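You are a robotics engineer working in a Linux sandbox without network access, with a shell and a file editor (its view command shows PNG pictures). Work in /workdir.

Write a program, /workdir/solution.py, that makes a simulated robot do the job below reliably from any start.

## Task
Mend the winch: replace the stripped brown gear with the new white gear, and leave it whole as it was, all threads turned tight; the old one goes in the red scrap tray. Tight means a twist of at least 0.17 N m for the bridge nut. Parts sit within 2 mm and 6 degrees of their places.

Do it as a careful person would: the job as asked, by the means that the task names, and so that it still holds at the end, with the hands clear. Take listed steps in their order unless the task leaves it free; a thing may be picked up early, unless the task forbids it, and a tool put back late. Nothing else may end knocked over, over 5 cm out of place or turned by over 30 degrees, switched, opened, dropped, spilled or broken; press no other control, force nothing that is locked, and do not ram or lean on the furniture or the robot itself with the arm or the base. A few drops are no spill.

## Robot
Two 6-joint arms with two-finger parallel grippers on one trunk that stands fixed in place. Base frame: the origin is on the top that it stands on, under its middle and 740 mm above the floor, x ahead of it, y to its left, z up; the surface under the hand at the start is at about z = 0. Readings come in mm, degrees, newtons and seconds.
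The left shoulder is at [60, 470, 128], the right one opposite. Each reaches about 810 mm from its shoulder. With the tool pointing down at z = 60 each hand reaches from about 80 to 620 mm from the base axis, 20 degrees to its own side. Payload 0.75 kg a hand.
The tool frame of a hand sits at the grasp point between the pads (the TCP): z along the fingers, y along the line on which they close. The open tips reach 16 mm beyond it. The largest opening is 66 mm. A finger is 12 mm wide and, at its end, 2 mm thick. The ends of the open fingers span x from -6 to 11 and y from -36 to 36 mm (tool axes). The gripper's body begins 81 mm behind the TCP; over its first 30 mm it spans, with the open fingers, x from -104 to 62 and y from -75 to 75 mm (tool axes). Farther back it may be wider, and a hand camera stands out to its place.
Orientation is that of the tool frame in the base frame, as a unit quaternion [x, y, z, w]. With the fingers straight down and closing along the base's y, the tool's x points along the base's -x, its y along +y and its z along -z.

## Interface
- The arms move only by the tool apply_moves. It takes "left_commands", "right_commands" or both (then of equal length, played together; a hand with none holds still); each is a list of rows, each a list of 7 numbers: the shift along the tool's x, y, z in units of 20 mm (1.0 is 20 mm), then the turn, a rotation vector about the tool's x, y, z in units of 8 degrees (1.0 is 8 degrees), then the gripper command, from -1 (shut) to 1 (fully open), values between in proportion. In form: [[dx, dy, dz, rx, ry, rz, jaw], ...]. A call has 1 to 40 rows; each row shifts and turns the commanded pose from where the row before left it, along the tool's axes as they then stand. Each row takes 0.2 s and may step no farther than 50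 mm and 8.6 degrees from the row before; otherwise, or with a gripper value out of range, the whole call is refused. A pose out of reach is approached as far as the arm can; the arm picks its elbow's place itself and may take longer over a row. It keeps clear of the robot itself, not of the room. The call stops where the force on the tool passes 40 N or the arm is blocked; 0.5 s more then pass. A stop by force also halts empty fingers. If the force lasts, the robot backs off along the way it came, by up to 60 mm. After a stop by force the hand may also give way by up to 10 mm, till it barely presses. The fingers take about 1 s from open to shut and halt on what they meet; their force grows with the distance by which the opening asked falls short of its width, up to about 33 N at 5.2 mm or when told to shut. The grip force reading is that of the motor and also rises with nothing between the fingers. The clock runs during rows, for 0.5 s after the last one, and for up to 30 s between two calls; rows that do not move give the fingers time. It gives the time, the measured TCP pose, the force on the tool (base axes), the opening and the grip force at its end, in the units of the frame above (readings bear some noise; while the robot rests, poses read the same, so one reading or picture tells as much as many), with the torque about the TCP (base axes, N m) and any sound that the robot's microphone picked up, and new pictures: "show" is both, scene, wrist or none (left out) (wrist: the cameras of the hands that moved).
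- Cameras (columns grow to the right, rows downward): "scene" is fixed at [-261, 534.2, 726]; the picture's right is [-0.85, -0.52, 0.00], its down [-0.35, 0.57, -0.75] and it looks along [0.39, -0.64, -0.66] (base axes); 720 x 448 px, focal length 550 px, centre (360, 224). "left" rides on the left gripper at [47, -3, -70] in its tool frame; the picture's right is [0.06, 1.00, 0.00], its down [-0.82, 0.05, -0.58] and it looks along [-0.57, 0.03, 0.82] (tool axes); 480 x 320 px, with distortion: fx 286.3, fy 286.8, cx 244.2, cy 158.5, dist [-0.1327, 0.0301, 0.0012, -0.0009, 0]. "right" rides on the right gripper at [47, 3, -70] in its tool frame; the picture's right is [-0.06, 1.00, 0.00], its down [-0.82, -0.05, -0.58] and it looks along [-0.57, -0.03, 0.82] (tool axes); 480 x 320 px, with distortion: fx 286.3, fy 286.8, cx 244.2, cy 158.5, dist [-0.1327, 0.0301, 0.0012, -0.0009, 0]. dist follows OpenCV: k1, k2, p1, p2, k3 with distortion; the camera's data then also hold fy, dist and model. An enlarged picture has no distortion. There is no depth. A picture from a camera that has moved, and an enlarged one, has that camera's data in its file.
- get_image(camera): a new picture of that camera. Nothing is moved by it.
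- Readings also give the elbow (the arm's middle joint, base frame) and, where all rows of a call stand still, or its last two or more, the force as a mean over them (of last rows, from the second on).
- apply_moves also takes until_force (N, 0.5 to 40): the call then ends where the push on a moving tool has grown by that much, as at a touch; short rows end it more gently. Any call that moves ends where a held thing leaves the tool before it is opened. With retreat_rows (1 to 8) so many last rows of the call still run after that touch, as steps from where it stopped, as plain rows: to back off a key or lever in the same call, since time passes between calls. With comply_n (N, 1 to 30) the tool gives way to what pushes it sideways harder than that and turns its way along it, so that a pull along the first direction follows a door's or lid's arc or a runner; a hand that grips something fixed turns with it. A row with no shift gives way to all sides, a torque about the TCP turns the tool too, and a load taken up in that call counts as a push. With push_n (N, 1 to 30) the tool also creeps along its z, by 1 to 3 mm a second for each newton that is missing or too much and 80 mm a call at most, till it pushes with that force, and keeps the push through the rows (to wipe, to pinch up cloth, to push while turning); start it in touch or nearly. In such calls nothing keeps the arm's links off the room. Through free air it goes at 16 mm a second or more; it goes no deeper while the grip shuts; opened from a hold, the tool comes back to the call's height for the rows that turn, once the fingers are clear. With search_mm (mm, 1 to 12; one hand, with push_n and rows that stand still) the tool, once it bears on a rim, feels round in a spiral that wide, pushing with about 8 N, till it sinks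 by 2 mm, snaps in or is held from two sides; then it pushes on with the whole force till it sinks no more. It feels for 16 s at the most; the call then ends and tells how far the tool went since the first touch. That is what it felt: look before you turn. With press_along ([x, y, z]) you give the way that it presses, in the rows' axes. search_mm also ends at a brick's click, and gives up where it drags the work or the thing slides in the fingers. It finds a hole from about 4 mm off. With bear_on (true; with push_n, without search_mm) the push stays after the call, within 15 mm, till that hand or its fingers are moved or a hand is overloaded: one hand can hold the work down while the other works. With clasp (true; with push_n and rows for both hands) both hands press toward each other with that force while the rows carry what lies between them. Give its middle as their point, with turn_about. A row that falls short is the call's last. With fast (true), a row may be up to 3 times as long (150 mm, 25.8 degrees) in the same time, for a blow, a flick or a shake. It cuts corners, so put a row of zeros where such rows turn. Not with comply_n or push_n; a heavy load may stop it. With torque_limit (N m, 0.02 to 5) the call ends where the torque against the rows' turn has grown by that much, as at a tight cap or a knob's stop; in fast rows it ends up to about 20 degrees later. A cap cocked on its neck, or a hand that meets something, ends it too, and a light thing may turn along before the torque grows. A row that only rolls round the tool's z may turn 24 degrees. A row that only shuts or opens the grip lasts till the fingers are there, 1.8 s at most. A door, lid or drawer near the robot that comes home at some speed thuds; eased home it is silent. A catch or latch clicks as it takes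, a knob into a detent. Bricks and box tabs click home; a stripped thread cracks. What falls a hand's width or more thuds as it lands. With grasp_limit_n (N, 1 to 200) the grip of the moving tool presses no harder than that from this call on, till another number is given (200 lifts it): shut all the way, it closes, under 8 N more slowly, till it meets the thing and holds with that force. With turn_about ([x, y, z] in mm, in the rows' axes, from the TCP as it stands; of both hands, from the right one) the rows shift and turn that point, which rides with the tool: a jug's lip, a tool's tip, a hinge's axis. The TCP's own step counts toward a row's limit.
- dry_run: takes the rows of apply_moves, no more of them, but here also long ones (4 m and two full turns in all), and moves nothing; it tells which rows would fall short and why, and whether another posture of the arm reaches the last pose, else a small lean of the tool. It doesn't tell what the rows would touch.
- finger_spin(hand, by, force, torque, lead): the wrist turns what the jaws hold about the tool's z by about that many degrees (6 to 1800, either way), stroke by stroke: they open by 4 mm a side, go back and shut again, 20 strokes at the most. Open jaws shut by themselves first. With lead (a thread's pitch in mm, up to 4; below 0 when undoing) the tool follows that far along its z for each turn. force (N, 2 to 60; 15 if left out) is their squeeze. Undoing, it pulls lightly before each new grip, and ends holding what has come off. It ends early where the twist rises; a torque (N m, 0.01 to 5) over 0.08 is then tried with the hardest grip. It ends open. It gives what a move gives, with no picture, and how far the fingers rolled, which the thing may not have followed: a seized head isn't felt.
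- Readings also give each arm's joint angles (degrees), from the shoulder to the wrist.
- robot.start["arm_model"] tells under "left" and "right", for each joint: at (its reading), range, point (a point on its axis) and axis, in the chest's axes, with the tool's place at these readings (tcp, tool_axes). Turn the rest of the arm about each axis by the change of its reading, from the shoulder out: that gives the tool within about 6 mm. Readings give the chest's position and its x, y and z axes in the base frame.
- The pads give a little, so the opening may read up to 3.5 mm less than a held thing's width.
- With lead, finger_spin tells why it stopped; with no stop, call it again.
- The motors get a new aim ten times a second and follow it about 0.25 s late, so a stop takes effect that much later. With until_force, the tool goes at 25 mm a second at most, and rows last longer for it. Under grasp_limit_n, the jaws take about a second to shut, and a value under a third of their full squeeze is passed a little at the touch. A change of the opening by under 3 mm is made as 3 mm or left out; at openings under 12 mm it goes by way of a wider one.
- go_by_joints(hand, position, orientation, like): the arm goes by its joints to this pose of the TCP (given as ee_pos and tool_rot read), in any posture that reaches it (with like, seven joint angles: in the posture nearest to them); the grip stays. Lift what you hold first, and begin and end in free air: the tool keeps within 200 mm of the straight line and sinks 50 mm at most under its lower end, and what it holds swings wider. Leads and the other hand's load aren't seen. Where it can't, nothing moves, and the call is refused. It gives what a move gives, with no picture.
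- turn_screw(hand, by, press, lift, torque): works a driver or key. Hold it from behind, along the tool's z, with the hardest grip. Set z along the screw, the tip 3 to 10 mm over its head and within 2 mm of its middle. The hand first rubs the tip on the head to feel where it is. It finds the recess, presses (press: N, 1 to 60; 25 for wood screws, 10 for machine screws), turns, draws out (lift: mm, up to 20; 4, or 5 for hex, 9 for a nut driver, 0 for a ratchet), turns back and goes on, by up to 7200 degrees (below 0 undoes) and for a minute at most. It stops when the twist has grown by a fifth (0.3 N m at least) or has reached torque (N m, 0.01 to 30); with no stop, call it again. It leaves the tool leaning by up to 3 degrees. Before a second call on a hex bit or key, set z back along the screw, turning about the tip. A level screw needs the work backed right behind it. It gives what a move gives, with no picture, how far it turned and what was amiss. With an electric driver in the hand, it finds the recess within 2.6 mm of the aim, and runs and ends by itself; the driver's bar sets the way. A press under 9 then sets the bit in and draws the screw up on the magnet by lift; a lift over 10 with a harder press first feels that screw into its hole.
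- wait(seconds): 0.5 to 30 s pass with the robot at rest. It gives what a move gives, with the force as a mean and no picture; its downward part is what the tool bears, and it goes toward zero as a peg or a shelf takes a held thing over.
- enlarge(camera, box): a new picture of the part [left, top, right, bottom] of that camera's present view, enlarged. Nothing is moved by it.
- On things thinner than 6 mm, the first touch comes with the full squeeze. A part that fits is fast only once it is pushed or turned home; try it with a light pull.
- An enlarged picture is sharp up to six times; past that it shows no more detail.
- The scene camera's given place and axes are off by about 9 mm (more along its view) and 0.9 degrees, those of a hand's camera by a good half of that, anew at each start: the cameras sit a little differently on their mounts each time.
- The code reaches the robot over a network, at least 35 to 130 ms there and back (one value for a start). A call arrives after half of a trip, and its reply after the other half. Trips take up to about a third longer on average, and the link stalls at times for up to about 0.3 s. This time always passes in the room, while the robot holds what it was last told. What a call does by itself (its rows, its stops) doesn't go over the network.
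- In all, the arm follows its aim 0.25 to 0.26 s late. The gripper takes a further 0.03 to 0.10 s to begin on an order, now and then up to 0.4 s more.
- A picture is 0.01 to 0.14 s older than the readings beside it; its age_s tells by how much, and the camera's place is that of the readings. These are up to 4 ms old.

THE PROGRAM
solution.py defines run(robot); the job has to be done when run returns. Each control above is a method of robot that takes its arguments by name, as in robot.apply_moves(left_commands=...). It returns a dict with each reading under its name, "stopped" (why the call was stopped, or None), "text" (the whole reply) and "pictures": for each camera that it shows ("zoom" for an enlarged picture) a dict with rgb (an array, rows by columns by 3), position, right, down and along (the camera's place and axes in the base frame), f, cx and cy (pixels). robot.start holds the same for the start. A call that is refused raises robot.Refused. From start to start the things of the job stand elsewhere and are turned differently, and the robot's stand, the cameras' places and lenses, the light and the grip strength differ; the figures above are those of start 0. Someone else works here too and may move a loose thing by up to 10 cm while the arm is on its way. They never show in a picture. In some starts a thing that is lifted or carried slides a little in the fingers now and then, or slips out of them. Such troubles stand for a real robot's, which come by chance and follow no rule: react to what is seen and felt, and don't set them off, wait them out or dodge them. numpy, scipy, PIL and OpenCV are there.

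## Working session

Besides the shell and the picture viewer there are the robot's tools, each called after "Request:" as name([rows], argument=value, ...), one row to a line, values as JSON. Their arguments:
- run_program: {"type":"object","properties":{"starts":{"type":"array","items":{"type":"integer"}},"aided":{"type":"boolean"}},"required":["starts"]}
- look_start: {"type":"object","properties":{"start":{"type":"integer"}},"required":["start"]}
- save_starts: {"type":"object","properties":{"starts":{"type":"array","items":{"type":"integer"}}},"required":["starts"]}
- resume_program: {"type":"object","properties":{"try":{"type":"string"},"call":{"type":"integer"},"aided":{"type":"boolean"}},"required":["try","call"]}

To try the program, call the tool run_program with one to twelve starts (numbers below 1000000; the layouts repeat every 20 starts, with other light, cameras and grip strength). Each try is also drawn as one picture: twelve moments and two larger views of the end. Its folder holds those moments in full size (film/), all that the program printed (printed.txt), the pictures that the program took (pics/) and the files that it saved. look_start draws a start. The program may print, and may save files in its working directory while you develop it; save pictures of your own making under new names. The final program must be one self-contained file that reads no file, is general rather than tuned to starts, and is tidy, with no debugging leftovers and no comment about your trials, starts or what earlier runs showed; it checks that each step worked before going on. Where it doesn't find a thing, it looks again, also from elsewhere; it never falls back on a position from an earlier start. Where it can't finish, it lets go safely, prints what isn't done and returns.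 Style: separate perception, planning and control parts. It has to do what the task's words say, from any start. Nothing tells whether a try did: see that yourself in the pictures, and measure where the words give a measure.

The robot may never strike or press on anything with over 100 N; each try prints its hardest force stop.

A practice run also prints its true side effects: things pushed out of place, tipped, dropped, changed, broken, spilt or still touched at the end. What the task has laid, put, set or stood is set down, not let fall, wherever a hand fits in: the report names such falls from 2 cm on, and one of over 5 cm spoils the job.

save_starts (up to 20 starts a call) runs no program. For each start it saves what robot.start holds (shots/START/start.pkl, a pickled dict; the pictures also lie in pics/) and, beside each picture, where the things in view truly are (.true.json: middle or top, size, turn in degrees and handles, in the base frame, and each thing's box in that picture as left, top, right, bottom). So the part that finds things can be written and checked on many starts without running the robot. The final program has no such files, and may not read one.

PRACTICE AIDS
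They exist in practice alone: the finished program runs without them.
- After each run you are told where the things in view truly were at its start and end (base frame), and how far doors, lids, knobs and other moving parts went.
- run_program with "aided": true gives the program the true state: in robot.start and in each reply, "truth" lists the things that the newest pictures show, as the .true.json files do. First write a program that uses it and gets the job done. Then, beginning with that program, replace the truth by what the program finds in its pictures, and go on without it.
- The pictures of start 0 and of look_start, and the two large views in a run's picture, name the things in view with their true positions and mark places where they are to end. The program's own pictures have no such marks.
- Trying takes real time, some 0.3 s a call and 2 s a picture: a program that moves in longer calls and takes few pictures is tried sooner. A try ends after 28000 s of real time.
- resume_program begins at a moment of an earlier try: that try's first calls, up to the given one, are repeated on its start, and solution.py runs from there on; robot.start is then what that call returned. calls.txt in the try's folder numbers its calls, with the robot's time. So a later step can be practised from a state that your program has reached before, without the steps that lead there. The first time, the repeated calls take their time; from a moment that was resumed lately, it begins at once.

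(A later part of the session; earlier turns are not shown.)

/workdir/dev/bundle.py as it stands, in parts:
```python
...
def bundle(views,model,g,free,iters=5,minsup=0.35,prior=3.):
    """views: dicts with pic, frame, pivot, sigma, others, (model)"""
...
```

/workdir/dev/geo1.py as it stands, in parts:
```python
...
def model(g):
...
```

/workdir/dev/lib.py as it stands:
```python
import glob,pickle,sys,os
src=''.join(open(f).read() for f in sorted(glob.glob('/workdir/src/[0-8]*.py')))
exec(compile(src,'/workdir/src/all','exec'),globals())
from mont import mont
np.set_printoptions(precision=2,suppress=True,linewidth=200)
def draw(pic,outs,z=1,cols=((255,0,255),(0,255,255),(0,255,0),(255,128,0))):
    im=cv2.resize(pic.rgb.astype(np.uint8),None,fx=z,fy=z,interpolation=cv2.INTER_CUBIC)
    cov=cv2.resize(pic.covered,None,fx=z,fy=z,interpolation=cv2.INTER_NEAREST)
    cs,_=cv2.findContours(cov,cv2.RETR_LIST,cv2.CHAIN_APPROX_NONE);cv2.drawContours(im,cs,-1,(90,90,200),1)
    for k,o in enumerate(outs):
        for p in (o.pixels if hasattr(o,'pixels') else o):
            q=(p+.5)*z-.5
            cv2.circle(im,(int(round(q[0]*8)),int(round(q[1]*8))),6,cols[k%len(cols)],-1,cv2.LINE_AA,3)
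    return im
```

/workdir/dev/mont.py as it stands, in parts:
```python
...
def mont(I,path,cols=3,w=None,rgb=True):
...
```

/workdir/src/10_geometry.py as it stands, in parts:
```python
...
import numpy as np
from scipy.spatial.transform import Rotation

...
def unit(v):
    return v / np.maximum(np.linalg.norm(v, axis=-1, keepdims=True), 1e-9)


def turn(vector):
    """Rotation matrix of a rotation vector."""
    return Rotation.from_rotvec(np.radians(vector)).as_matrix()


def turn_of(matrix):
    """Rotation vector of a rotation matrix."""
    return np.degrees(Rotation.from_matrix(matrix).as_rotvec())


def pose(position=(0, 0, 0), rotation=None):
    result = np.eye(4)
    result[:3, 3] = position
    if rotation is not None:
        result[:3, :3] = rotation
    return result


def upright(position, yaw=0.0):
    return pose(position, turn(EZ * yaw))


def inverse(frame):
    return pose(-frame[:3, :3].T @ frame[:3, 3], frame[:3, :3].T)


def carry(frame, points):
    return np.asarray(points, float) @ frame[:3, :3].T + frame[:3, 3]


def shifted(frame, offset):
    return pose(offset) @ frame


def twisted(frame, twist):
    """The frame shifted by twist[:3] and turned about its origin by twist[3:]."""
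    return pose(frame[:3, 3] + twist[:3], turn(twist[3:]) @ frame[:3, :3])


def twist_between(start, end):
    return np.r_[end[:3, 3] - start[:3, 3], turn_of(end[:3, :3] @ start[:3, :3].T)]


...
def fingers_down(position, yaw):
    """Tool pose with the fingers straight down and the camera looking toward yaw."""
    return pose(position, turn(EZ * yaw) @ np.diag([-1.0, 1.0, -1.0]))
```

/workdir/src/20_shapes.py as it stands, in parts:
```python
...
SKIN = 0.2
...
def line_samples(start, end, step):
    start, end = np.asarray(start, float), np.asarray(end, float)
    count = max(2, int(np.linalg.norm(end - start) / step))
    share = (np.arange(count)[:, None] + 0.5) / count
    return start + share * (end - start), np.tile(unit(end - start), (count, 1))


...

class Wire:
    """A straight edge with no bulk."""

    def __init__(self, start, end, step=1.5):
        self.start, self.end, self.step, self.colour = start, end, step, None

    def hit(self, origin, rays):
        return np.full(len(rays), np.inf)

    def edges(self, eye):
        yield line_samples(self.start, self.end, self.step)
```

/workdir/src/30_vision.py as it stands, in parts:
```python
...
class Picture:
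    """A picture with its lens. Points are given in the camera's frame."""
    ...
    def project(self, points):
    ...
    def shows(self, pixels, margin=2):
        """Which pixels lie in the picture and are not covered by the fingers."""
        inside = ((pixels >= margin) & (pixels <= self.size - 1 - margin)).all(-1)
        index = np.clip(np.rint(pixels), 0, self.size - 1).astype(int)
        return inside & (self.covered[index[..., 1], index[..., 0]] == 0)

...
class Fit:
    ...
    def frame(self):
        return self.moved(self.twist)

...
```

View /workdir/pics/a.png

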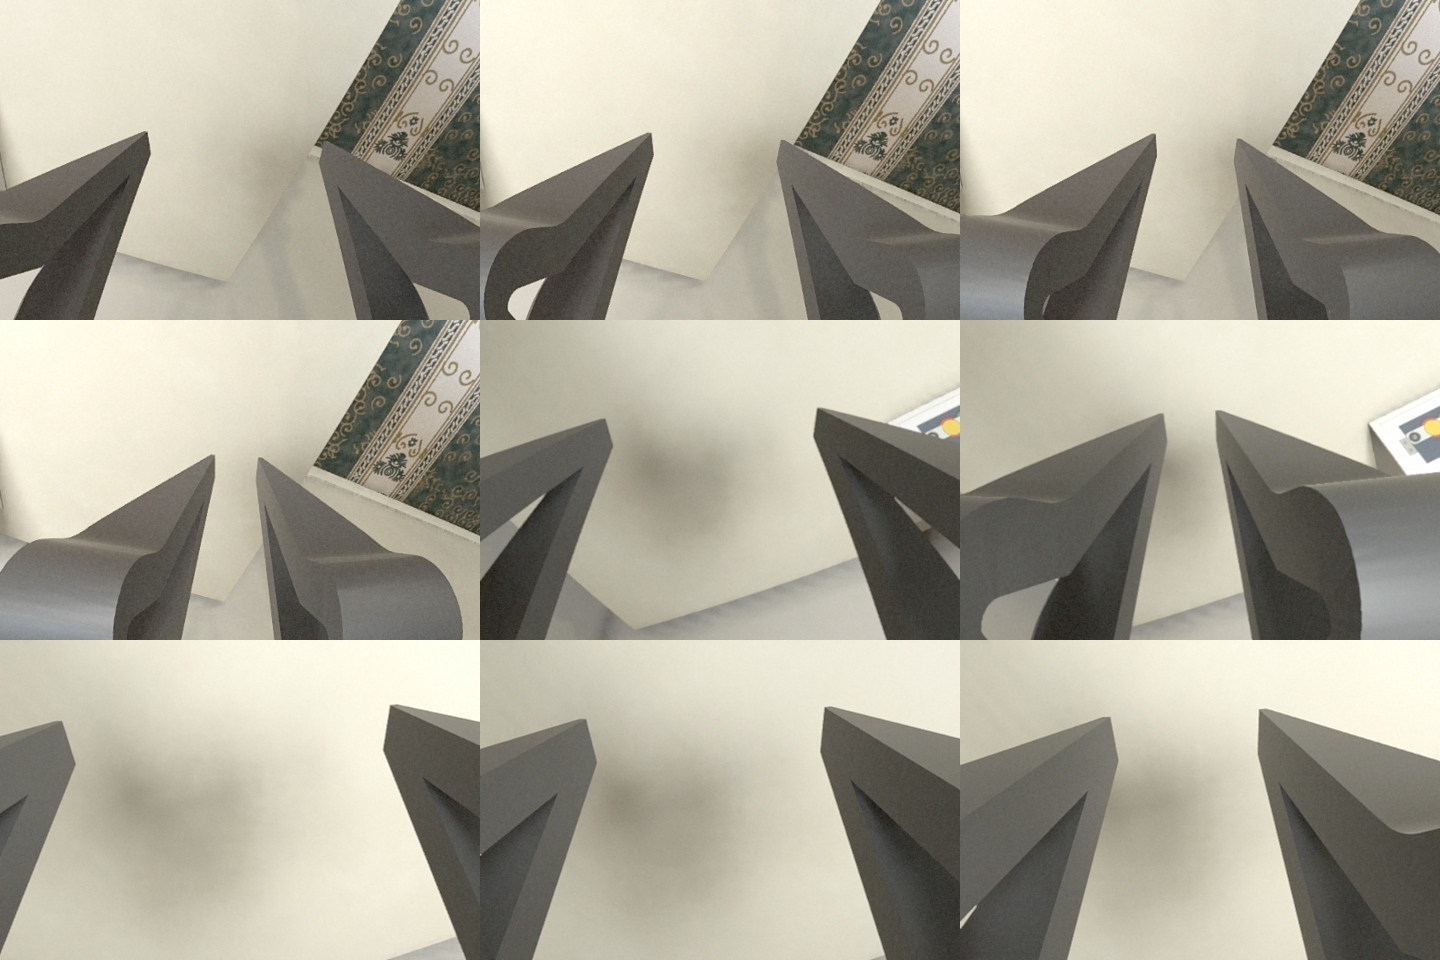

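```bash
cd /workdir; python3 - <<'EOF'
s=open('src/20_shapes.py').read()
i=s.index('class Wire:')
s=s[:i]+'''class Hull:
    """A convex solid, with edges between the listed pairs of its corners."""

    def __init__(self, corners, pairs, colour, step=1.0):
        self.corners, self.pairs, self.colour, self.step = np.array(corners, float), pairs, colour, step
        self.faces = ConvexHull(self.corners).equations

    def hit(self, origin, rays):
        closing = rays @ self.faces[:, :3].T
        closing = np.where(np.abs(closing) < 1e-9, 1e-9, closing)
        distance = -(self.faces[:, :3] @ origin + self.faces[:, 3] + SKIN) / closing
        enter = np.where(closing < 0, distance, -np.inf).max(1)
        leave = np.where(closing > 0, distance, np.inf).min(1)
        return np.where((enter < leave) & (enter > 0), enter, np.inf)

    def edges(self, eye):
        for a, b in self.pairs:
            yield line_samples(self.corners[a], self.corners[b], self.step)

'''
open('src/20_shapes.py','w').write(s)
s=open('src/10_geometry.py').read()
s=s.replace('from scipy.spatial.transform','from scipy.spatial import ConvexHull\nfrom scipy.spatial.transform')
open('src/10_geometry.py','w').write(s)
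EOF
cd dev; cat > fing1.py <<'EOF'
from bundle import *
def fmodel(w):
  def m(g):
    out=[]
    L=36
    for s in(-1,1):
        y=w/2+g['y0']
        c=[(-g['hw'],s*y,16),(g['hw'],s*y,16),(g['hw'],s*(y+g['t']),16),(-g['hw'],s*(y+g['t']),16),
           (-g['a'],s*(y+g['e']),16-L),(g['b'],s*(y+g['e']),16-L),(g['b2'],s*(y+g['c']),16-L),(-g['a'],s*(y+g['c']),16-L)]
        out.append(Hull(c,[(0,1),(0,4),(2,6),(1,2)],(35,35,33)))
    return out
  return m
g=dict(y0=0,hw=6,t=1.5,a=20,b=20,b2=20,c=14,e=0)
vs=[]
for k in(1,11,16):
  for s in pickle.load(open(f'../runs/007_start{k}/snaps.pkl','rb')):
    if s['side']=='left' and k==11: pass
    R=np.c_[s['right'],s['down'],s['along']];u,_,vt=np.linalg.svd(R);R=u@vt
    M=inverse(pose(s['position'],R))@pose(s['p'],s['R'])
    vs.append(dict(pic=Picture(s),frame=M,pivot=pose([0,0,0]),sigma=[5,5,5,.5,.5,.5],model=fmodel(s['w']),M=M,k=k,s=s))
if __name__=='__main__':
  for v in vs:
    f=Fit(v['pic'],v['model'](g),v['frame'],v['pivot'],v['sigma']);v['frame']=f.frame;v['fit']=f
  print(np.array([v['fit'].support for v in vs]))
  mont([draw(v['pic'],[v['fit'].outline]) for v in vs[8:14]+vs[40:46:2]],'../pics/a.png',3)
EOF
python3 fing1.py
```

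```text
[0.18 0.25 0.22 0.18 0.26 0.23 0.29 0.23 0.23 0.29 0.19 0.2  0.2  0.17 0.24 0.19 0.24 0.2  0.23 0.21 0.32 0.34 0.59 0.19 0.15 0.15 0.14 0.1  0.14 0.1  0.16 0.11 0.21 0.16 0.18 0.15 0.19 0.14 0.2
 0.17 0.17 0.15 0.16 0.14 0.16 0.11 0.2  0.18]
```

View /workdir/pics/a.png

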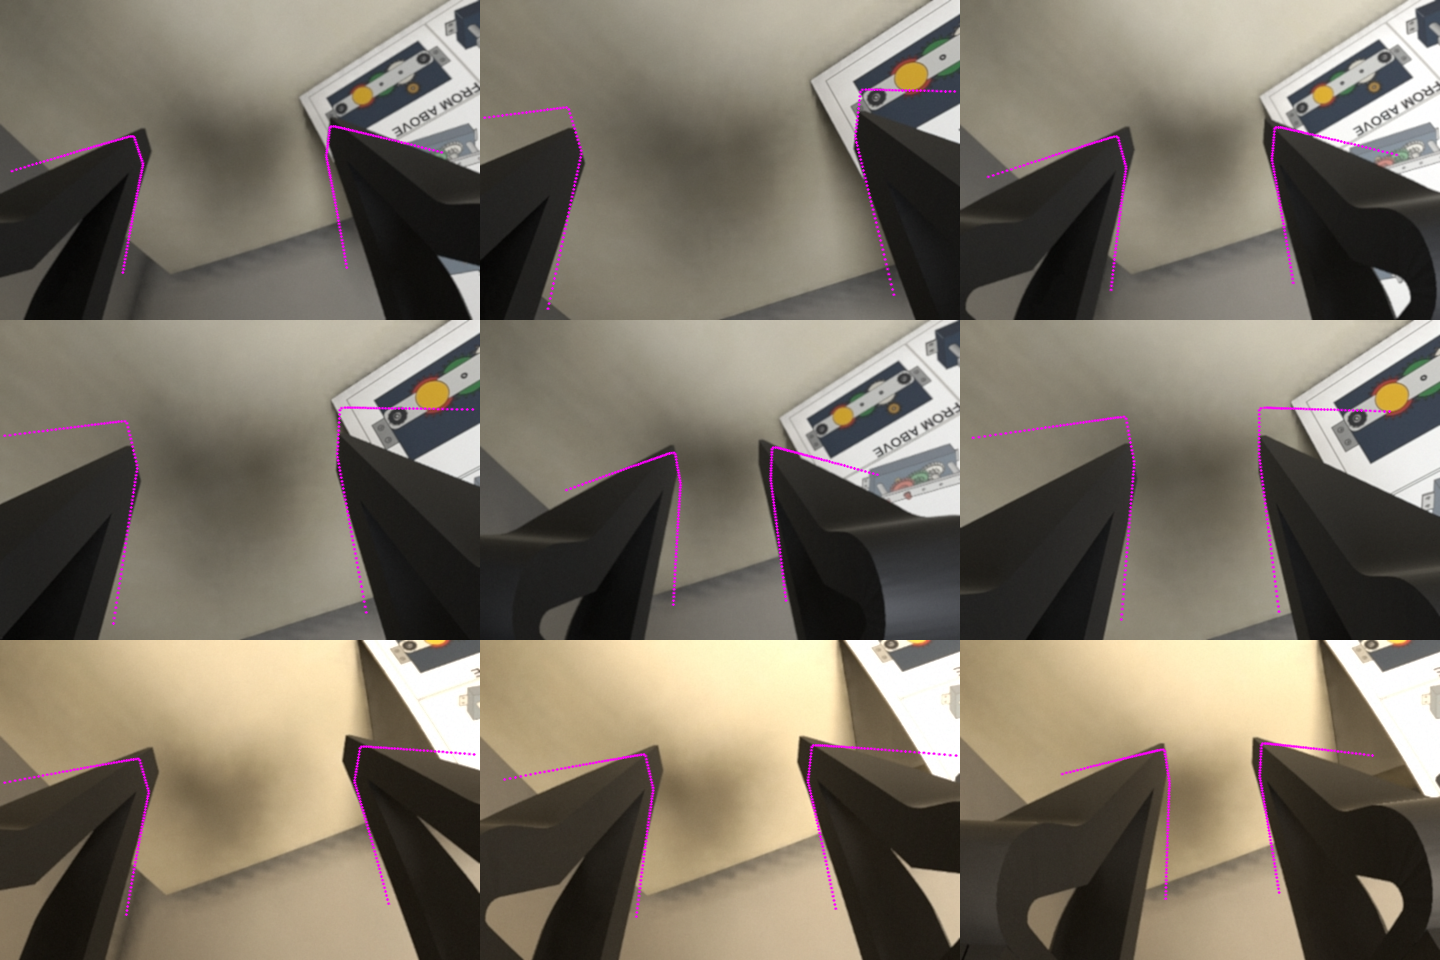

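```bash
cd /workdir/dev; cat > fing2.py <<'EOF'
from fing1 import *
from scipy.optimize import least_squares
from scipy.ndimage import distance_transform_edt,map_coordinates
vs=[v for v in vs if not(v['k']==11 and v['s']['side']=='left')]
cams=sorted({(v['k'],v['s']['side']) for v in vs})
for v in vs:
    l=v['pic'].smooth.mean(2);bg=cv2.dilate(l,np.ones((9,9)));fg=cv2.erode(l,np.ones((9,9)))
    m=np.where((bg-fg>35)&(fg<70),l<(bg+fg)/2,l<62)
    v['sd']=np.where(m,.5-distance_transform_edt(m),distance_transform_edt(~m)-.5)
names=['y0','hw','t','a','b2','c','e','ws']
def pts(g,w):
    P=[];L=36
    for s in(-1,1):
        y=w/2*g['ws']+g['y0']
        for a,b,n in(((-g['hw'],s*y,16),(g['hw'],s*y,16),14),((-g['hw'],s*y,16),(-g['a'],s*(y+g['e']),16-L),20),((g['hw'],s*(y+g['t']),16),(g['b2'],s*(y+g['c']),16-L),20)):
            P.append(np.array(a)+np.linspace(.05,.95 if n==14 else .7,n)[:,None]*(np.array(b)-a))
    return np.concatenate(P)
def res(x,draw_=False):
    g=dict(zip(names,x));R=[];ims=[]
    for v in vs:
        i=cams.index((v['k'],v['s']['side']));tw=x[len(names)+6*i:][:6]
        u=v['pic'].project(carry(twisted(np.eye(4),tw)@v['M'],pts(g,v['s']['w'])))
        R.append(map_coordinates(v['sd'],u.T[::-1],order=1,mode='nearest')*v['pic'].shows(u))
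        if draw_:ims.append(draw(v['pic'],[u]))
    R.append(x[len(names):]/np.tile([4,4,4,.5,.5,.5],len(cams)))
    R.append([(g['ws']-1)*300])
    return ims if draw_ else np.concatenate(R)
x=np.r_[[0,6,1.5,12,13,14,0,1],np.zeros(6*len(cams))]
for fs in(10,2,.5):
    x=least_squares(res,x,loss='soft_l1' if fs>1 else 'cauchy',f_scale=fs).x
print(dict(zip(names,x.round(3))));print(cams);print(x[len(names):].reshape(-1,6));print(np.median(np.abs(res(x))))
I=res(x,True);mont(I[8:14]+I[32:38:2],'../pics/a.png',3)
for v in vs[0],vs[8]: print(v['s']['side'],np.array2string(inverse(v['M']),precision=4))
EOF
python3 fing2.py
```

```text
{'y0': np.float64(-0.154), 'hw': np.float64(10.629), 't': np.float64(6.92), 'a': np.float64(39.9), 'b2': np.float64(14.361), 'c': np.float64(1.484), 'e': np.float64(5.41), 'ws': np.float64(2.215)}
[(1, 'left'), (1, 'right'), (11, 'right'), (16, 'left'), (16, 'right')]
[[  0.47 -43.12 145.95 -19.19  -2.53  -0.6 ]
 [ -8.33 -40.16 133.26 -19.13   1.76   0.2 ]
 [-11.4  -48.16 100.9  -14.78   1.01   1.16]
 [  0.17 -48.29 109.48 -15.27  -0.19  -0.7 ]
 [  1.84 -40.66 113.59 -15.19   0.97  -0.51]]
0.38984508509183513
left [[  0.0592  -0.818   -0.5721  47.4025]
 [  0.9982   0.0495   0.0326  -2.7089]
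 [  0.0017  -0.573    0.8195 -69.4579]
 [  0.       0.       0.       1.    ]]
right [[ -0.061   -0.8174  -0.5728  47.7405]
 [  0.9981  -0.0496  -0.0355   3.3195]
 [  0.0007  -0.5739   0.8189 -70.2042]
 [  0.       0.       0.       1.    ]]
```

View /workdir/pics/a.png

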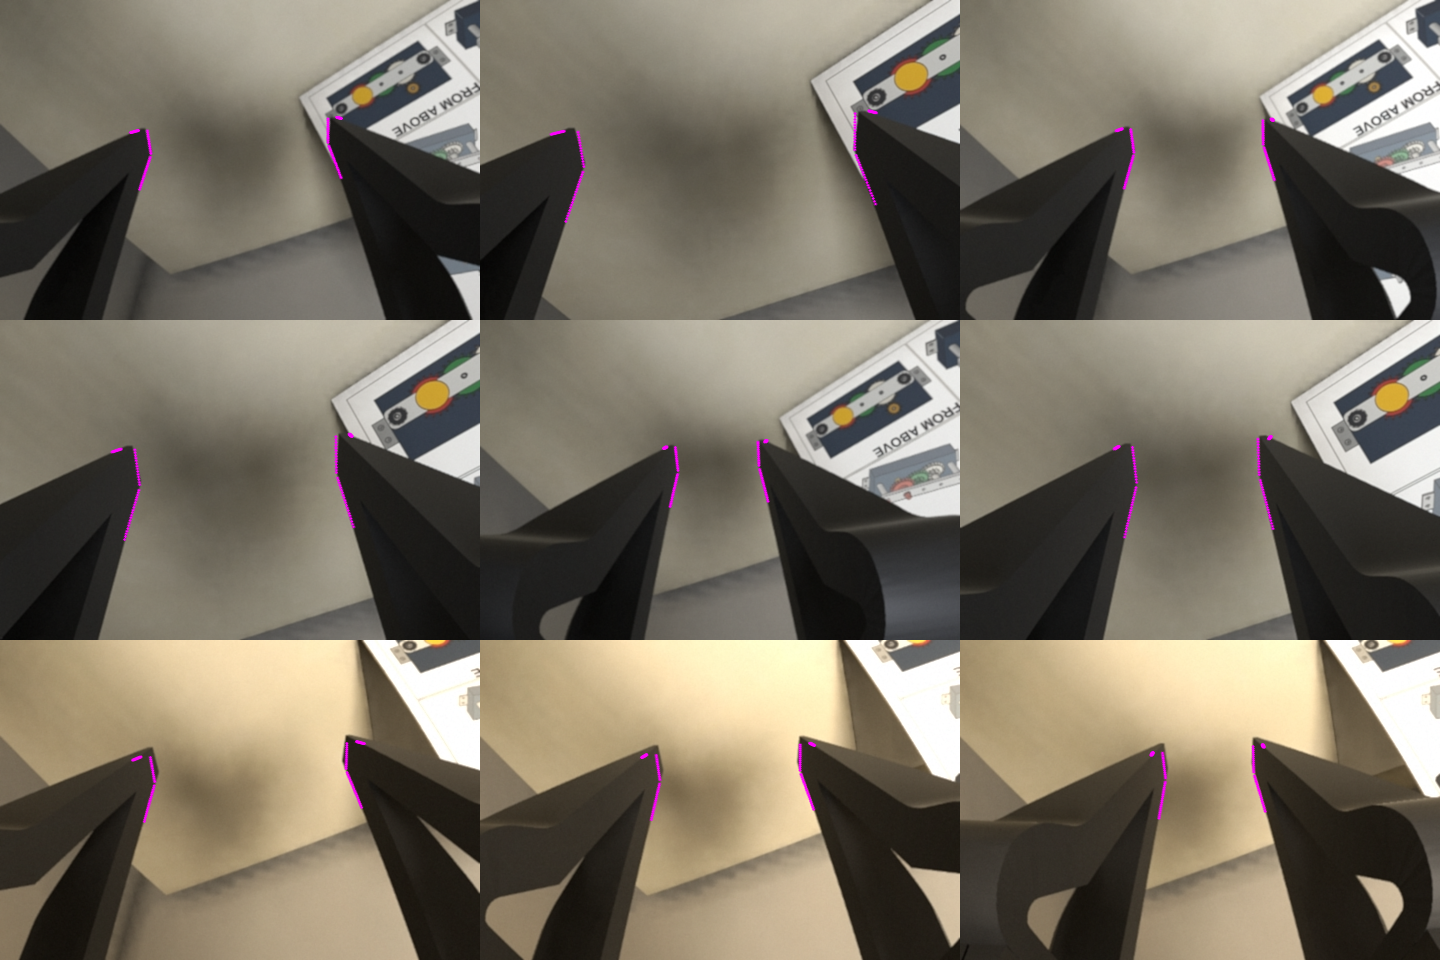

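```bash
cd /workdir/dev; sed -i 's/(g\[.ws.\]-1)\*300\]/(g["ws"]-1)*30000]/; s/np.tile(\[4,4,4,.5,.5,.5\]/np.tile([1,1,1,.05,.05,.05]/; s/x=np.r_\[\[0,6,1.5,12,13,14,0,1\]/x=np.r_[[0,5,1.5,18,14,16,3,1]/; s/for fs in(10,2,.5)/for fs in(3,.5)/; s/fg<70),l<(bg+fg)\/2,l<62/fg<90),l<(bg+fg)\/2,l<85/' fing2.py; python3 fing2.py
```

```text
{'y0': np.float64(-0.073), 'hw': np.float64(5.149), 't': np.float64(0.689), 'a': np.float64(18.17), 'b2': np.float64(11.796), 'c': np.float64(17.891), 'e': np.float64(3.604), 'ws': np.float64(1.0)}
[(1, 'left'), (1, 'right'), (11, 'right'), (16, 'left'), (16, 'right')]
[[ 1.01 -1.54 10.68 -0.92 -1.41  0.43]
 [-3.31  1.55  4.67  0.01  0.65 -0.2 ]
 [-5.07 -4.68 -8.11  0.    0.26  0.45]
 [-1.19 -4.74 -4.01 -0.01  0.67 -0.43]
 [ 1.95 -3.68  0.67 -0.01  0.   -0.39]]
0.2960539821510224
left [[  0.0592  -0.818   -0.5721  47.4025]
 [  0.9982   0.0495   0.0326  -2.7089]
 [  0.0017  -0.573    0.8195 -69.4579]
 [  0.       0.       0.       1.    ]]
right [[ -0.061   -0.8174  -0.5728  47.7405]
 [  0.9981  -0.0496  -0.0355   3.3195]
 [  0.0007  -0.5739   0.8189 -70.2042]
 [  0.       0.       0.       1.    ]]
```

View /workdir/pics/a.png

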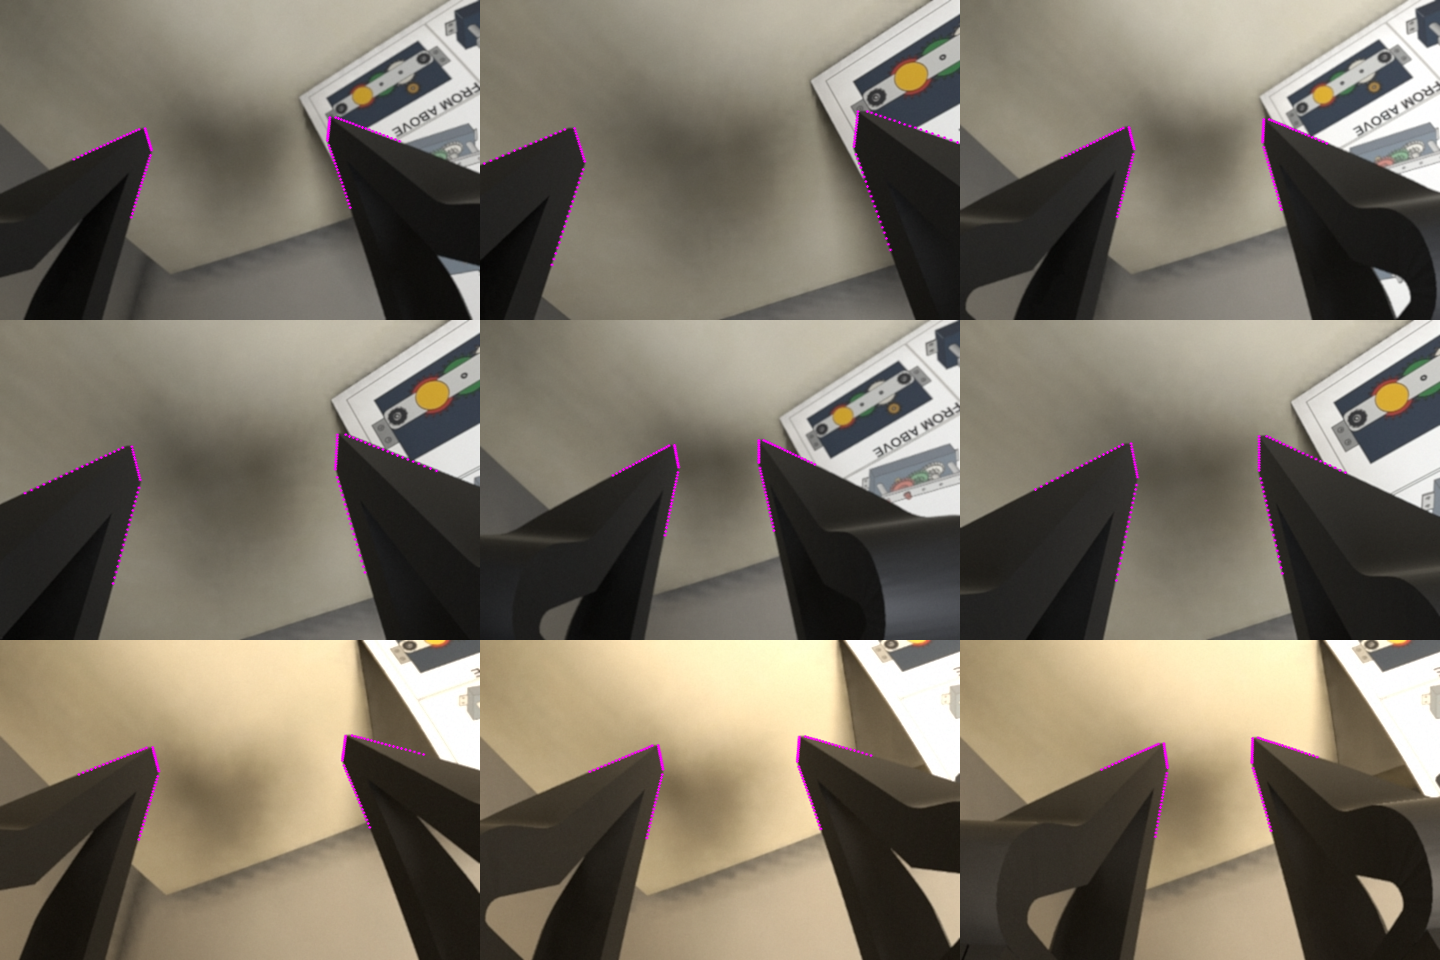

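```bash
cd /workdir/dev; cat > fing3.py <<'EOF'
from fing1 import *
g.update(y0=0,hw=5.15,t=.9,a=18.2,b=12,b2=11.8,c=17.9,e=3.6)
for v in vs:
    f=Fit(v['pic'],v['model'](g),v['M'],v['pivot'],[5,5,7,.5,.5,.5]);v['frame']=f.frame;v['fit']=f;v['sigma']=[5,5,7,.1,.1,.1]
g=bundle(vs,None,g,['y0','hw','t','a','b2','c','e'],5)
T=[];ims=[]
for k in range(20):
    d=pickle.load(open(f'../shots/{k}/start.pkl','rb'))
    for side in('left','right'):
        s=d['pictures'][side]
        R=np.c_[s['right'],s['down'],s['along']];u,_,vt=np.linalg.svd(R);R=u@vt
        M=inverse(pose(s['position'],R))@pose(d[side+'_ee_pos'],Rotation.from_quat(d[side+'_tool_rot']).as_matrix())
        pic=Picture(s);piv=M@pose([0,0,16])
        f=Fit(pic,fmodel(d[side+'_gripper_width'])(g),M,piv,[6,6,6,.6,.6,.6])
        T.append([*f.twist,f.support,*inverse(M)[:3,3],s['f']]);ims.append(draw(pic,[f.outline]))
T=np.array(T);print(T[:14]);ok=T[:,6]>.6;print(ok.sum(),T[ok].mean(0),T[ok].std(0));print(T[:,6]);print(f.error)
mont([ims[i] for i in np.argsort(T[:,6])[:6]],'../pics/a.png',3)
EOF
python3 fing3.py
```

```text
support [0.9  0.89 0.93 0.95 1.   1.   1.   1.   0.93 0.92 0.99 0.98 0.98 0.99 0.99 0.99 0.92 0.9  1.   1.   1.   1.   1.   1.   0.98 1.   0.99 1.   1.   1.   1.   1.   0.96 1.   0.97 1.   0.99 1.   1.
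 1.   0.88 0.99 0.99 1.   1.   1.   1.   1.  ]
y0=-0.07(0.07) hw=4.97(0.03) t=1.57(0.06) a=18.33(0.10) b2=11.76(0.07) c=18.17(0.15) e=3.71(0.04)
[[  5.9    3.41 -15.04   0.07  -0.49  -0.01   0.97  46.58  -2.18 -69.89 286.3 ]
 [  4.7    1.61  -4.68  -0.25  -0.18  -0.27   1.    46.22   2.53 -70.4  286.3 ]
 [ -6.16  -1.51   8.47   0.18  -0.79   0.43   1.    47.62  -2.74 -69.44 286.3 ]
 [ -4.    -2.26   1.69  -0.27  -0.15  -0.27   1.    47.59   3.48 -70.68 286.3 ]
 [ -0.74   0.83  -3.73  -0.1    0.     0.24   0.99  46.62  -2.46 -69.69 286.3 ]
 [  3.51   3.94  -2.47   0.07  -0.47  -0.13   0.93  46.42   3.34 -70.51 286.3 ]
 [ -2.67  -1.63  10.99   0.15  -0.22  -0.18   0.97  47.26  -3.44 -69.52 286.3 ]
 [  8.99  -0.28   0.69  -0.03  -0.63  -0.13   0.98  47.98   2.18 -70.26 286.3 ]
 [ -1.61  -1.81   6.39   0.01   0.06   0.04   1.    47.67  -2.81 -69.55 286.3 ]
 [  0.01  -9.59   8.91   1.01   0.1    0.02   1.    48.32   3.22 -70.46 286.3 ]
 [  4.75   1.18  -4.74   0.62  -0.34   0.6    1.    47.99  -2.98 -69.61 286.3 ]
 [  2.82  -0.3   -0.25  -0.24   0.75  -0.1    1.    47.86   2.85 -70.19 286.3 ]
 [  9.58  -5.31  -2.56   0.57  -0.6    0.09   1.    46.77  -3.1  -69.97 286.3 ]
 [  1.55   3.     5.53  -0.14  -0.35   0.09   0.93  46.85   1.8  -70.47 286.3 ]]
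40 [  2.6   -0.39  -0.29   0.    -0.26   0.02   0.98  47.27  -0.03 -70.05 286.3 ] [4.64 2.98 5.56 0.3  0.32 0.3  0.03 0.65 2.85 0.47 0.  ]
[0.97 1.   1.   1.   0.99 0.93 0.97 0.98 1.   1.   1.   1.   1.   0.93 0.98 0.99 1.   1.   0.99 1.   1.   1.   1.   1.   1.   0.9  0.99 0.98 0.99 1.   0.99 0.99 0.94 1.   0.96 0.97 1.   0.91 0.97
 1.  ]
[0.07 0.05 0.13 0.2  0.15 0.13]
```

View /workdir/pics/a.png

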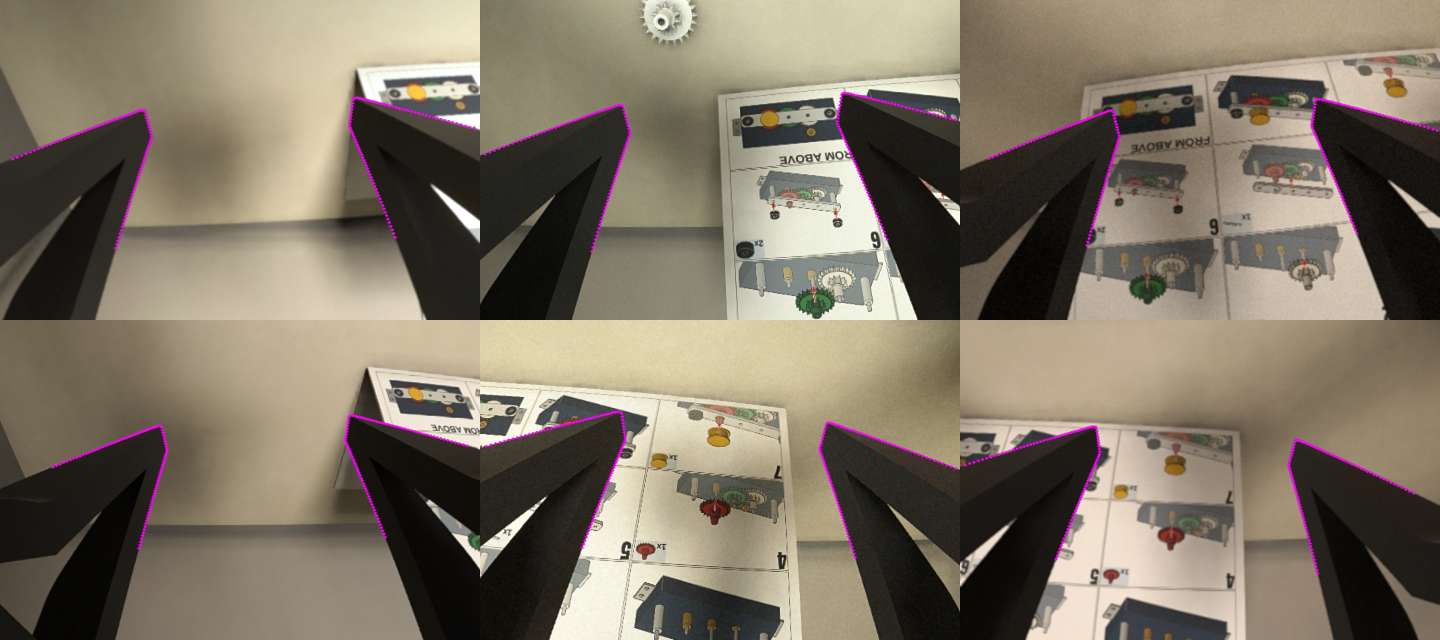

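```bash
cd /workdir; cat > src/25_model.py <<'EOF'

# ============================================================================
# What the things look like. The winch's frame lies on the table under the
# middle pin, with y toward the first gear and x toward the motor's side.
# ============================================================================

TABLE, BLUE, METAL, BLACK = (180, 168, 138), (70, 88, 112), (200, 200, 198), (48, 48, 47)
YELLOW, RED, GREEN, BROWN = (225, 180, 50), (170, 62, 55), (62, 125, 72), (130, 105, 72)
WHITE, BRASS, HOLE = (210, 206, 196), (165, 122, 40), (120, 120, 118)

TIP = np.array([2.5, 0.0, 16.0])


def fingers(opening):
    """The ends of both fingers, in the tool's frame."""
    corners = np.array([(-5, 0, 0), (5, 0, 0), (5, 1.6, 0), (-5, 1.6, 0),
                        (-18.3, 3.7, -36), (18.3, 3.7, -36), (11.8, 18.1, -36), (-11.8, 18.1, -36)])
    return [Hull((corners + [0, opening / 2, 0]) * [1, side, 1] + TIP, [(0, 1), (0, 4), (2, 6)], BLACK)
            for side in (-1, 1)]


def finger_bulk(opening):
    """Corners of two convex lumps a finger that hold all of it that the hand's camera sees."""
    blade = np.array([(-5, 0, 0), (5, 0, 0), (5, 1.6, 0), (-27.2, 6.2, -60), (27.2, 6.2, -60), (16.3, 29, -60)])
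    root = np.array([(18.3, 3.7, -36), (14, 18, -36), (30, 5, -44), (30, 60, -44), (14, 60, -36),
                     (30, 5, -70), (30, 60, -70), (-20, 6, -60), (-20, 60, -60)])
    return [(lump + [0, opening / 2, 0]) * [1, side, 1] + TIP for lump in (blade, root) for side in (-1, 1)]

EOF
cat > src/50_arm.py <<'EOF'

# ============================================================================
# Control: one arm, from its joints to moves of its tool
# ============================================================================

class Kinematics:
    """Forward and inverse kinematics of an arm, in the poses that its motors read."""

    JOINTS = [0, 1, 3, 4, 5, 6]

    def __init__(self, model, chest):
        self.rest = np.array(model["at"])[self.JOINTS]
        self.limits = np.array(model["range"])[self.JOINTS]
        self.points = np.array(model["point"])[self.JOINTS] + chest
        self.axes = unit(np.array(model["axis"])[self.JOINTS])
        self.tool = pose(np.array(model["tcp"]) + chest, Rotation.from_matrix(np.array(model["tool_axes"]).T).as_matrix())
        self.shoulder = self.points[1]

    def forward(self, joints):
        """The tool's pose, and the twist that one degree of each joint gives it."""
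        chain, points, axes = np.eye(4), [], []
        for point, axis, rotation in zip(self.points, self.axes, turn(self.axes * (joints - self.rest)[:, None])):
            points.append(carry(chain, point))
            axes.append(chain[:3, :3] @ axis)
            chain = chain @ pose(point - rotation @ point, rotation)
        tool = chain @ self.tool
        return tool, np.hstack([np.radians(np.cross(axes, tool[:3, 3] - np.array(points))), axes]).T

    def solve(self, target, joints):
        """Joint angles near the given ones that bring the tool nearest to target, and the miss in mm."""
        weights = np.array([1, 1, 1, 3, 3, 3])
        for _ in range(40):
            tool, jacobian = self.forward(joints)
            miss = twist_between(tool, target) * weights
            if np.linalg.norm(miss) < 0.01:
                break
            jacobian = jacobian * weights[:, None]
            step = np.linalg.solve(jacobian.T @ jacobian + 0.02 * np.eye(6), jacobian.T @ miss)
            joints = np.clip(joints + step * min(1, 20 / np.abs(step).max()), *self.limits.T)
        return joints, float(np.linalg.norm(miss))

EOF
cat > dev/build.sh <<'EOF'
#!/bin/bash
# usage: build.sh [tail.py ...]
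cd /workdir; cat src/[0-9]*.py "$@" > solution.py; python3 -m py_compile solution.py && wc -l solution.py
EOF
chmod +x dev/build.sh
cat > dev/t_data.py <<'EOF'
import pickle
class A:
    def __init__(s,robot,side):
        s.r=robot;s.side=side;s.take(robot.start);s.aim=s.T.copy();s.jaw=1.
        s.kin=Kinematics(robot.start['arm_model'][side],np.array(robot.start['chest position']))
    def take(s,d):
        s.d=d;s.T=pose(d[s.side+'_ee_pos'],Rotation.from_quat(d[s.side+'_tool_rot']).as_matrix());s.q=np.array(d[s.side+'_joint angles'])[Kinematics.JOINTS]
    def go(s,*way,step=30,hold=0,**k):
        rows=[]
        for T in way:
            st=step
            if isinstance(T,tuple):T,st=T
            tw=twist_between(s.aim,T);n=max(1,int(np.ceil(max(np.linalg.norm(tw[:3])/st,np.linalg.norm(tw[3:])/8))))
            for i in range(n):
                N=twisted(s.aim,tw/n);D=inverse(s.aim)@N
                rows.append([float(x) for x in(*(D[:3,3]/20),*(turn_of(D[:3,:3])/8),s.jaw)]);s.aim=N
        rows+=[[0,0,0,0,0,0,s.jaw]]*hold
        d=s.r.apply_moves(**{s.side+'_commands':rows},**k);s.take(d);return d
    def settle(s,T,**k):
        q,_=s.kin.solve(T,s.q);T0,J=s.kin.forward(q)
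        up=np.linalg.solve(J,[0,0,1,0,0,0]);sg=np.where(np.abs(up)>.01,np.sign(up),1)
        dq=sg*np.maximum(np.abs(up)*10,[1.2,1.2,1.2,1.5,1.5,2])
        return s.go(twisted(T,J@dq),(T,6),hold=1,**k)
def run(robot):
    Tr={x['name']:x for x in robot.start['truth']}
    c=np.array(Tr['bearing bridge']['centre'])*[1,1,0]
    out=[]
    arms=[A(robot,'left'),A(robot,'right')]
    for a,sg in zip(arms,(1,-1)):
        a.go(pose([a.aim[0,3],a.aim[1,3],300],a.aim[:3,:3]),fingers_down([240,sg*380,280],0))
    def rec(a,tag):
        out.append(dict(a.d['pictures'][a.side],side=a.side,tag=tag,w=a.d[a.side+'_gripper_width'],T=a.T,q=a.q,aim=a.aim,c=c,F=a.d[a.side+'_force']))
    for a,sg in zip(arms,(1,-1)):
        for x,y,z,yaw in((0,60,200,0),(-30,50,170,0),(-30,60,135,0),(0,86,135,-45),(0,86,135,-90),(0,120,200,-90),(-50,120,200,-45),(0,40,135,-90)):
            a.settle(fingers_down(c+[x,y*sg,z],yaw*sg),show='wrist');rec(a,'pose')
        T=fingers_down(c+[0,sg*50,150],-sg*45)
        for k in range(4):
            a.settle(T,show='wrist');rec(a,'rep')
        for k in range(3):
            a.go(a.aim@upright([0,0,0],sg*-30),hold=1,show='wrist');rec(a,'roll')
        for k in range(5):
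            a.go(a.aim@upright([0,0,0],sg*30),hold=1,show='wrist');rec(a,'roll')
        T=fingers_down(c+[0,sg*50,160],-sg*45)
        for k in range(4):
            a.settle(shifted(T,[.7*k,0,0]),show='wrist');rec(a,'step')
        for k in range(3):
            a.go(shifted(a.aim,[0,0,-10]),step=5,hold=1,show='wrist');rec(a,'down')
        a.go(shifted(a.aim,[0,0,30]),step=5,hold=1,show='wrist');rec(a,'up')
        a.go(shifted(a.aim,[0,0,80]),fingers_down([240,sg*380,280],0))
    pickle.dump((out,robot.start['arm_model'],robot.start['chest position']),open('snaps.pkl','wb'))
EOF
dev/build.sh dev/t_data.py
```

```text
492 solution.py
```

Request:
run_program(starts=[3,5], aided=true)

```text
start 3: the program ran to its end; ended at 114 s after 60 calls; force stops 0; side effects: none; picture: runs/008_start3/film.png
truly, at the start (base frame, mm): white gear middle [265.0, -263.0, 20.0], turned 177.0 degrees; green gear middle [235.0, -50.0, 56.0], turned -90.0 degrees; red gear middle [235.0, -90.0, 72.0], turned -90.0 degrees; bearing bridge middle [235.0, -50.0, 76.0], turned -90.0 degrees; winch drum middle [235.0, -90.0, 92.0], turned -90.0 degrees; bridge nut middle [235.0, 36.0, 87.0], turned -90.0 degrees; bridge nut middle [235.0, -136.0, 87.0], turned -90.0 degrees; stripped brown gear middle [235.0, -10.0, 51.0], turned -90.0 degrees; scrap tray top [293.0, 222.0, 4.0], turned -90.0 degrees; leaflet middle [461.0, -85.0, 133.0], turned -83.0 degrees; red scrap tray middle [293.0, 222.0, 14.0], turned -90.0 degrees
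truly, at the end (base frame, mm): white gear middle [265.0, -263.0, 20.0], turned 177.0 degrees; green gear middle [235.0, -50.0, 56.0], turned -90.0 degrees; red gear middle [235.0, -90.0, 72.0], turned -90.0 degrees; bearing bridge middle [235.0, -50.0, 76.0], turned -90.0 degrees; winch drum middle [235.0, -90.0, 92.0], turned -90.0 degrees; bridge nut middle [235.0, 36.0, 87.0], turned -90.0 degrees; bridge nut middle [235.0, -136.0, 87.0], turned -90.0 degrees; stripped brown gear middle [235.0, -10.0, 51.0], turned -90.0 degrees; scrap tray top [293.0, 222.0, 4.0], turned -90.0 degrees; leaflet middle [461.0, -85.0, 133.0], turned -83.0 degrees; red scrap tray middle [293.0, 222.0, 14.0], turned -90.0 degrees

start 5: the program ran to its end; ended at 117 s after 60 calls; force stops 1, the hardest at 40 N; side effects: none; picture: runs/008_start5/film.png
truly, at the start (base frame, mm): white gear middle [441.0, -161.0, 20.0], turned -76.0 degrees; green gear middle [335.0, -50.0, 56.0], turned -90.0 degrees; red gear middle [335.0, -90.0, 72.0], turned -90.0 degrees; bearing bridge middle [335.0, -50.0, 76.0], turned -90.0 degrees; winch drum middle [335.0, -90.0, 92.0], turned -90.0 degrees; bridge nut middle [335.0, 36.0, 87.0], turned -90.0 degrees; bridge nut middle [335.0, -136.0, 87.0], turned -90.0 degrees; stripped brown gear middle [335.0, -10.0, 51.0], turned -90.0 degrees; scrap tray top [396.0, 258.0, 4.0], turned -88.0 degrees; red scrap tray middle [396.0, 258.0, 14.0], turned -88.0 degrees; leaflet middle [625.0, -43.0, 133.0], turned -94.0 degrees
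truly, at the end (base frame, mm): white gear middle [441.0, -161.0, 20.0], turned -76.0 degrees; green gear middle [335.0, -50.0, 56.0], turned -90.0 degrees; red gear middle [335.0, -90.0, 72.0], turned -90.0 degrees; bearing bridge middle [335.0, -50.0, 76.0], turned -90.0 degrees; winch drum middle [335.0, -90.0, 92.0], turned -90.0 degrees; bridge nut middle [335.0, 36.0, 87.0], turned -90.0 degrees; bridge nut middle [335.0, -136.0, 87.0], turned -90.0 degrees; stripped brown gear middle [335.0, -10.0, 51.0], turned -90.0 degrees; scrap tray top [396.0, 258.0, 4.0], turned -88.0 degrees; leaflet middle [625.0, -43.0, 133.0], turned -94.0 degrees; red scrap tray middle [396.0, 258.0, 14.0], turned -88.0 degrees
```

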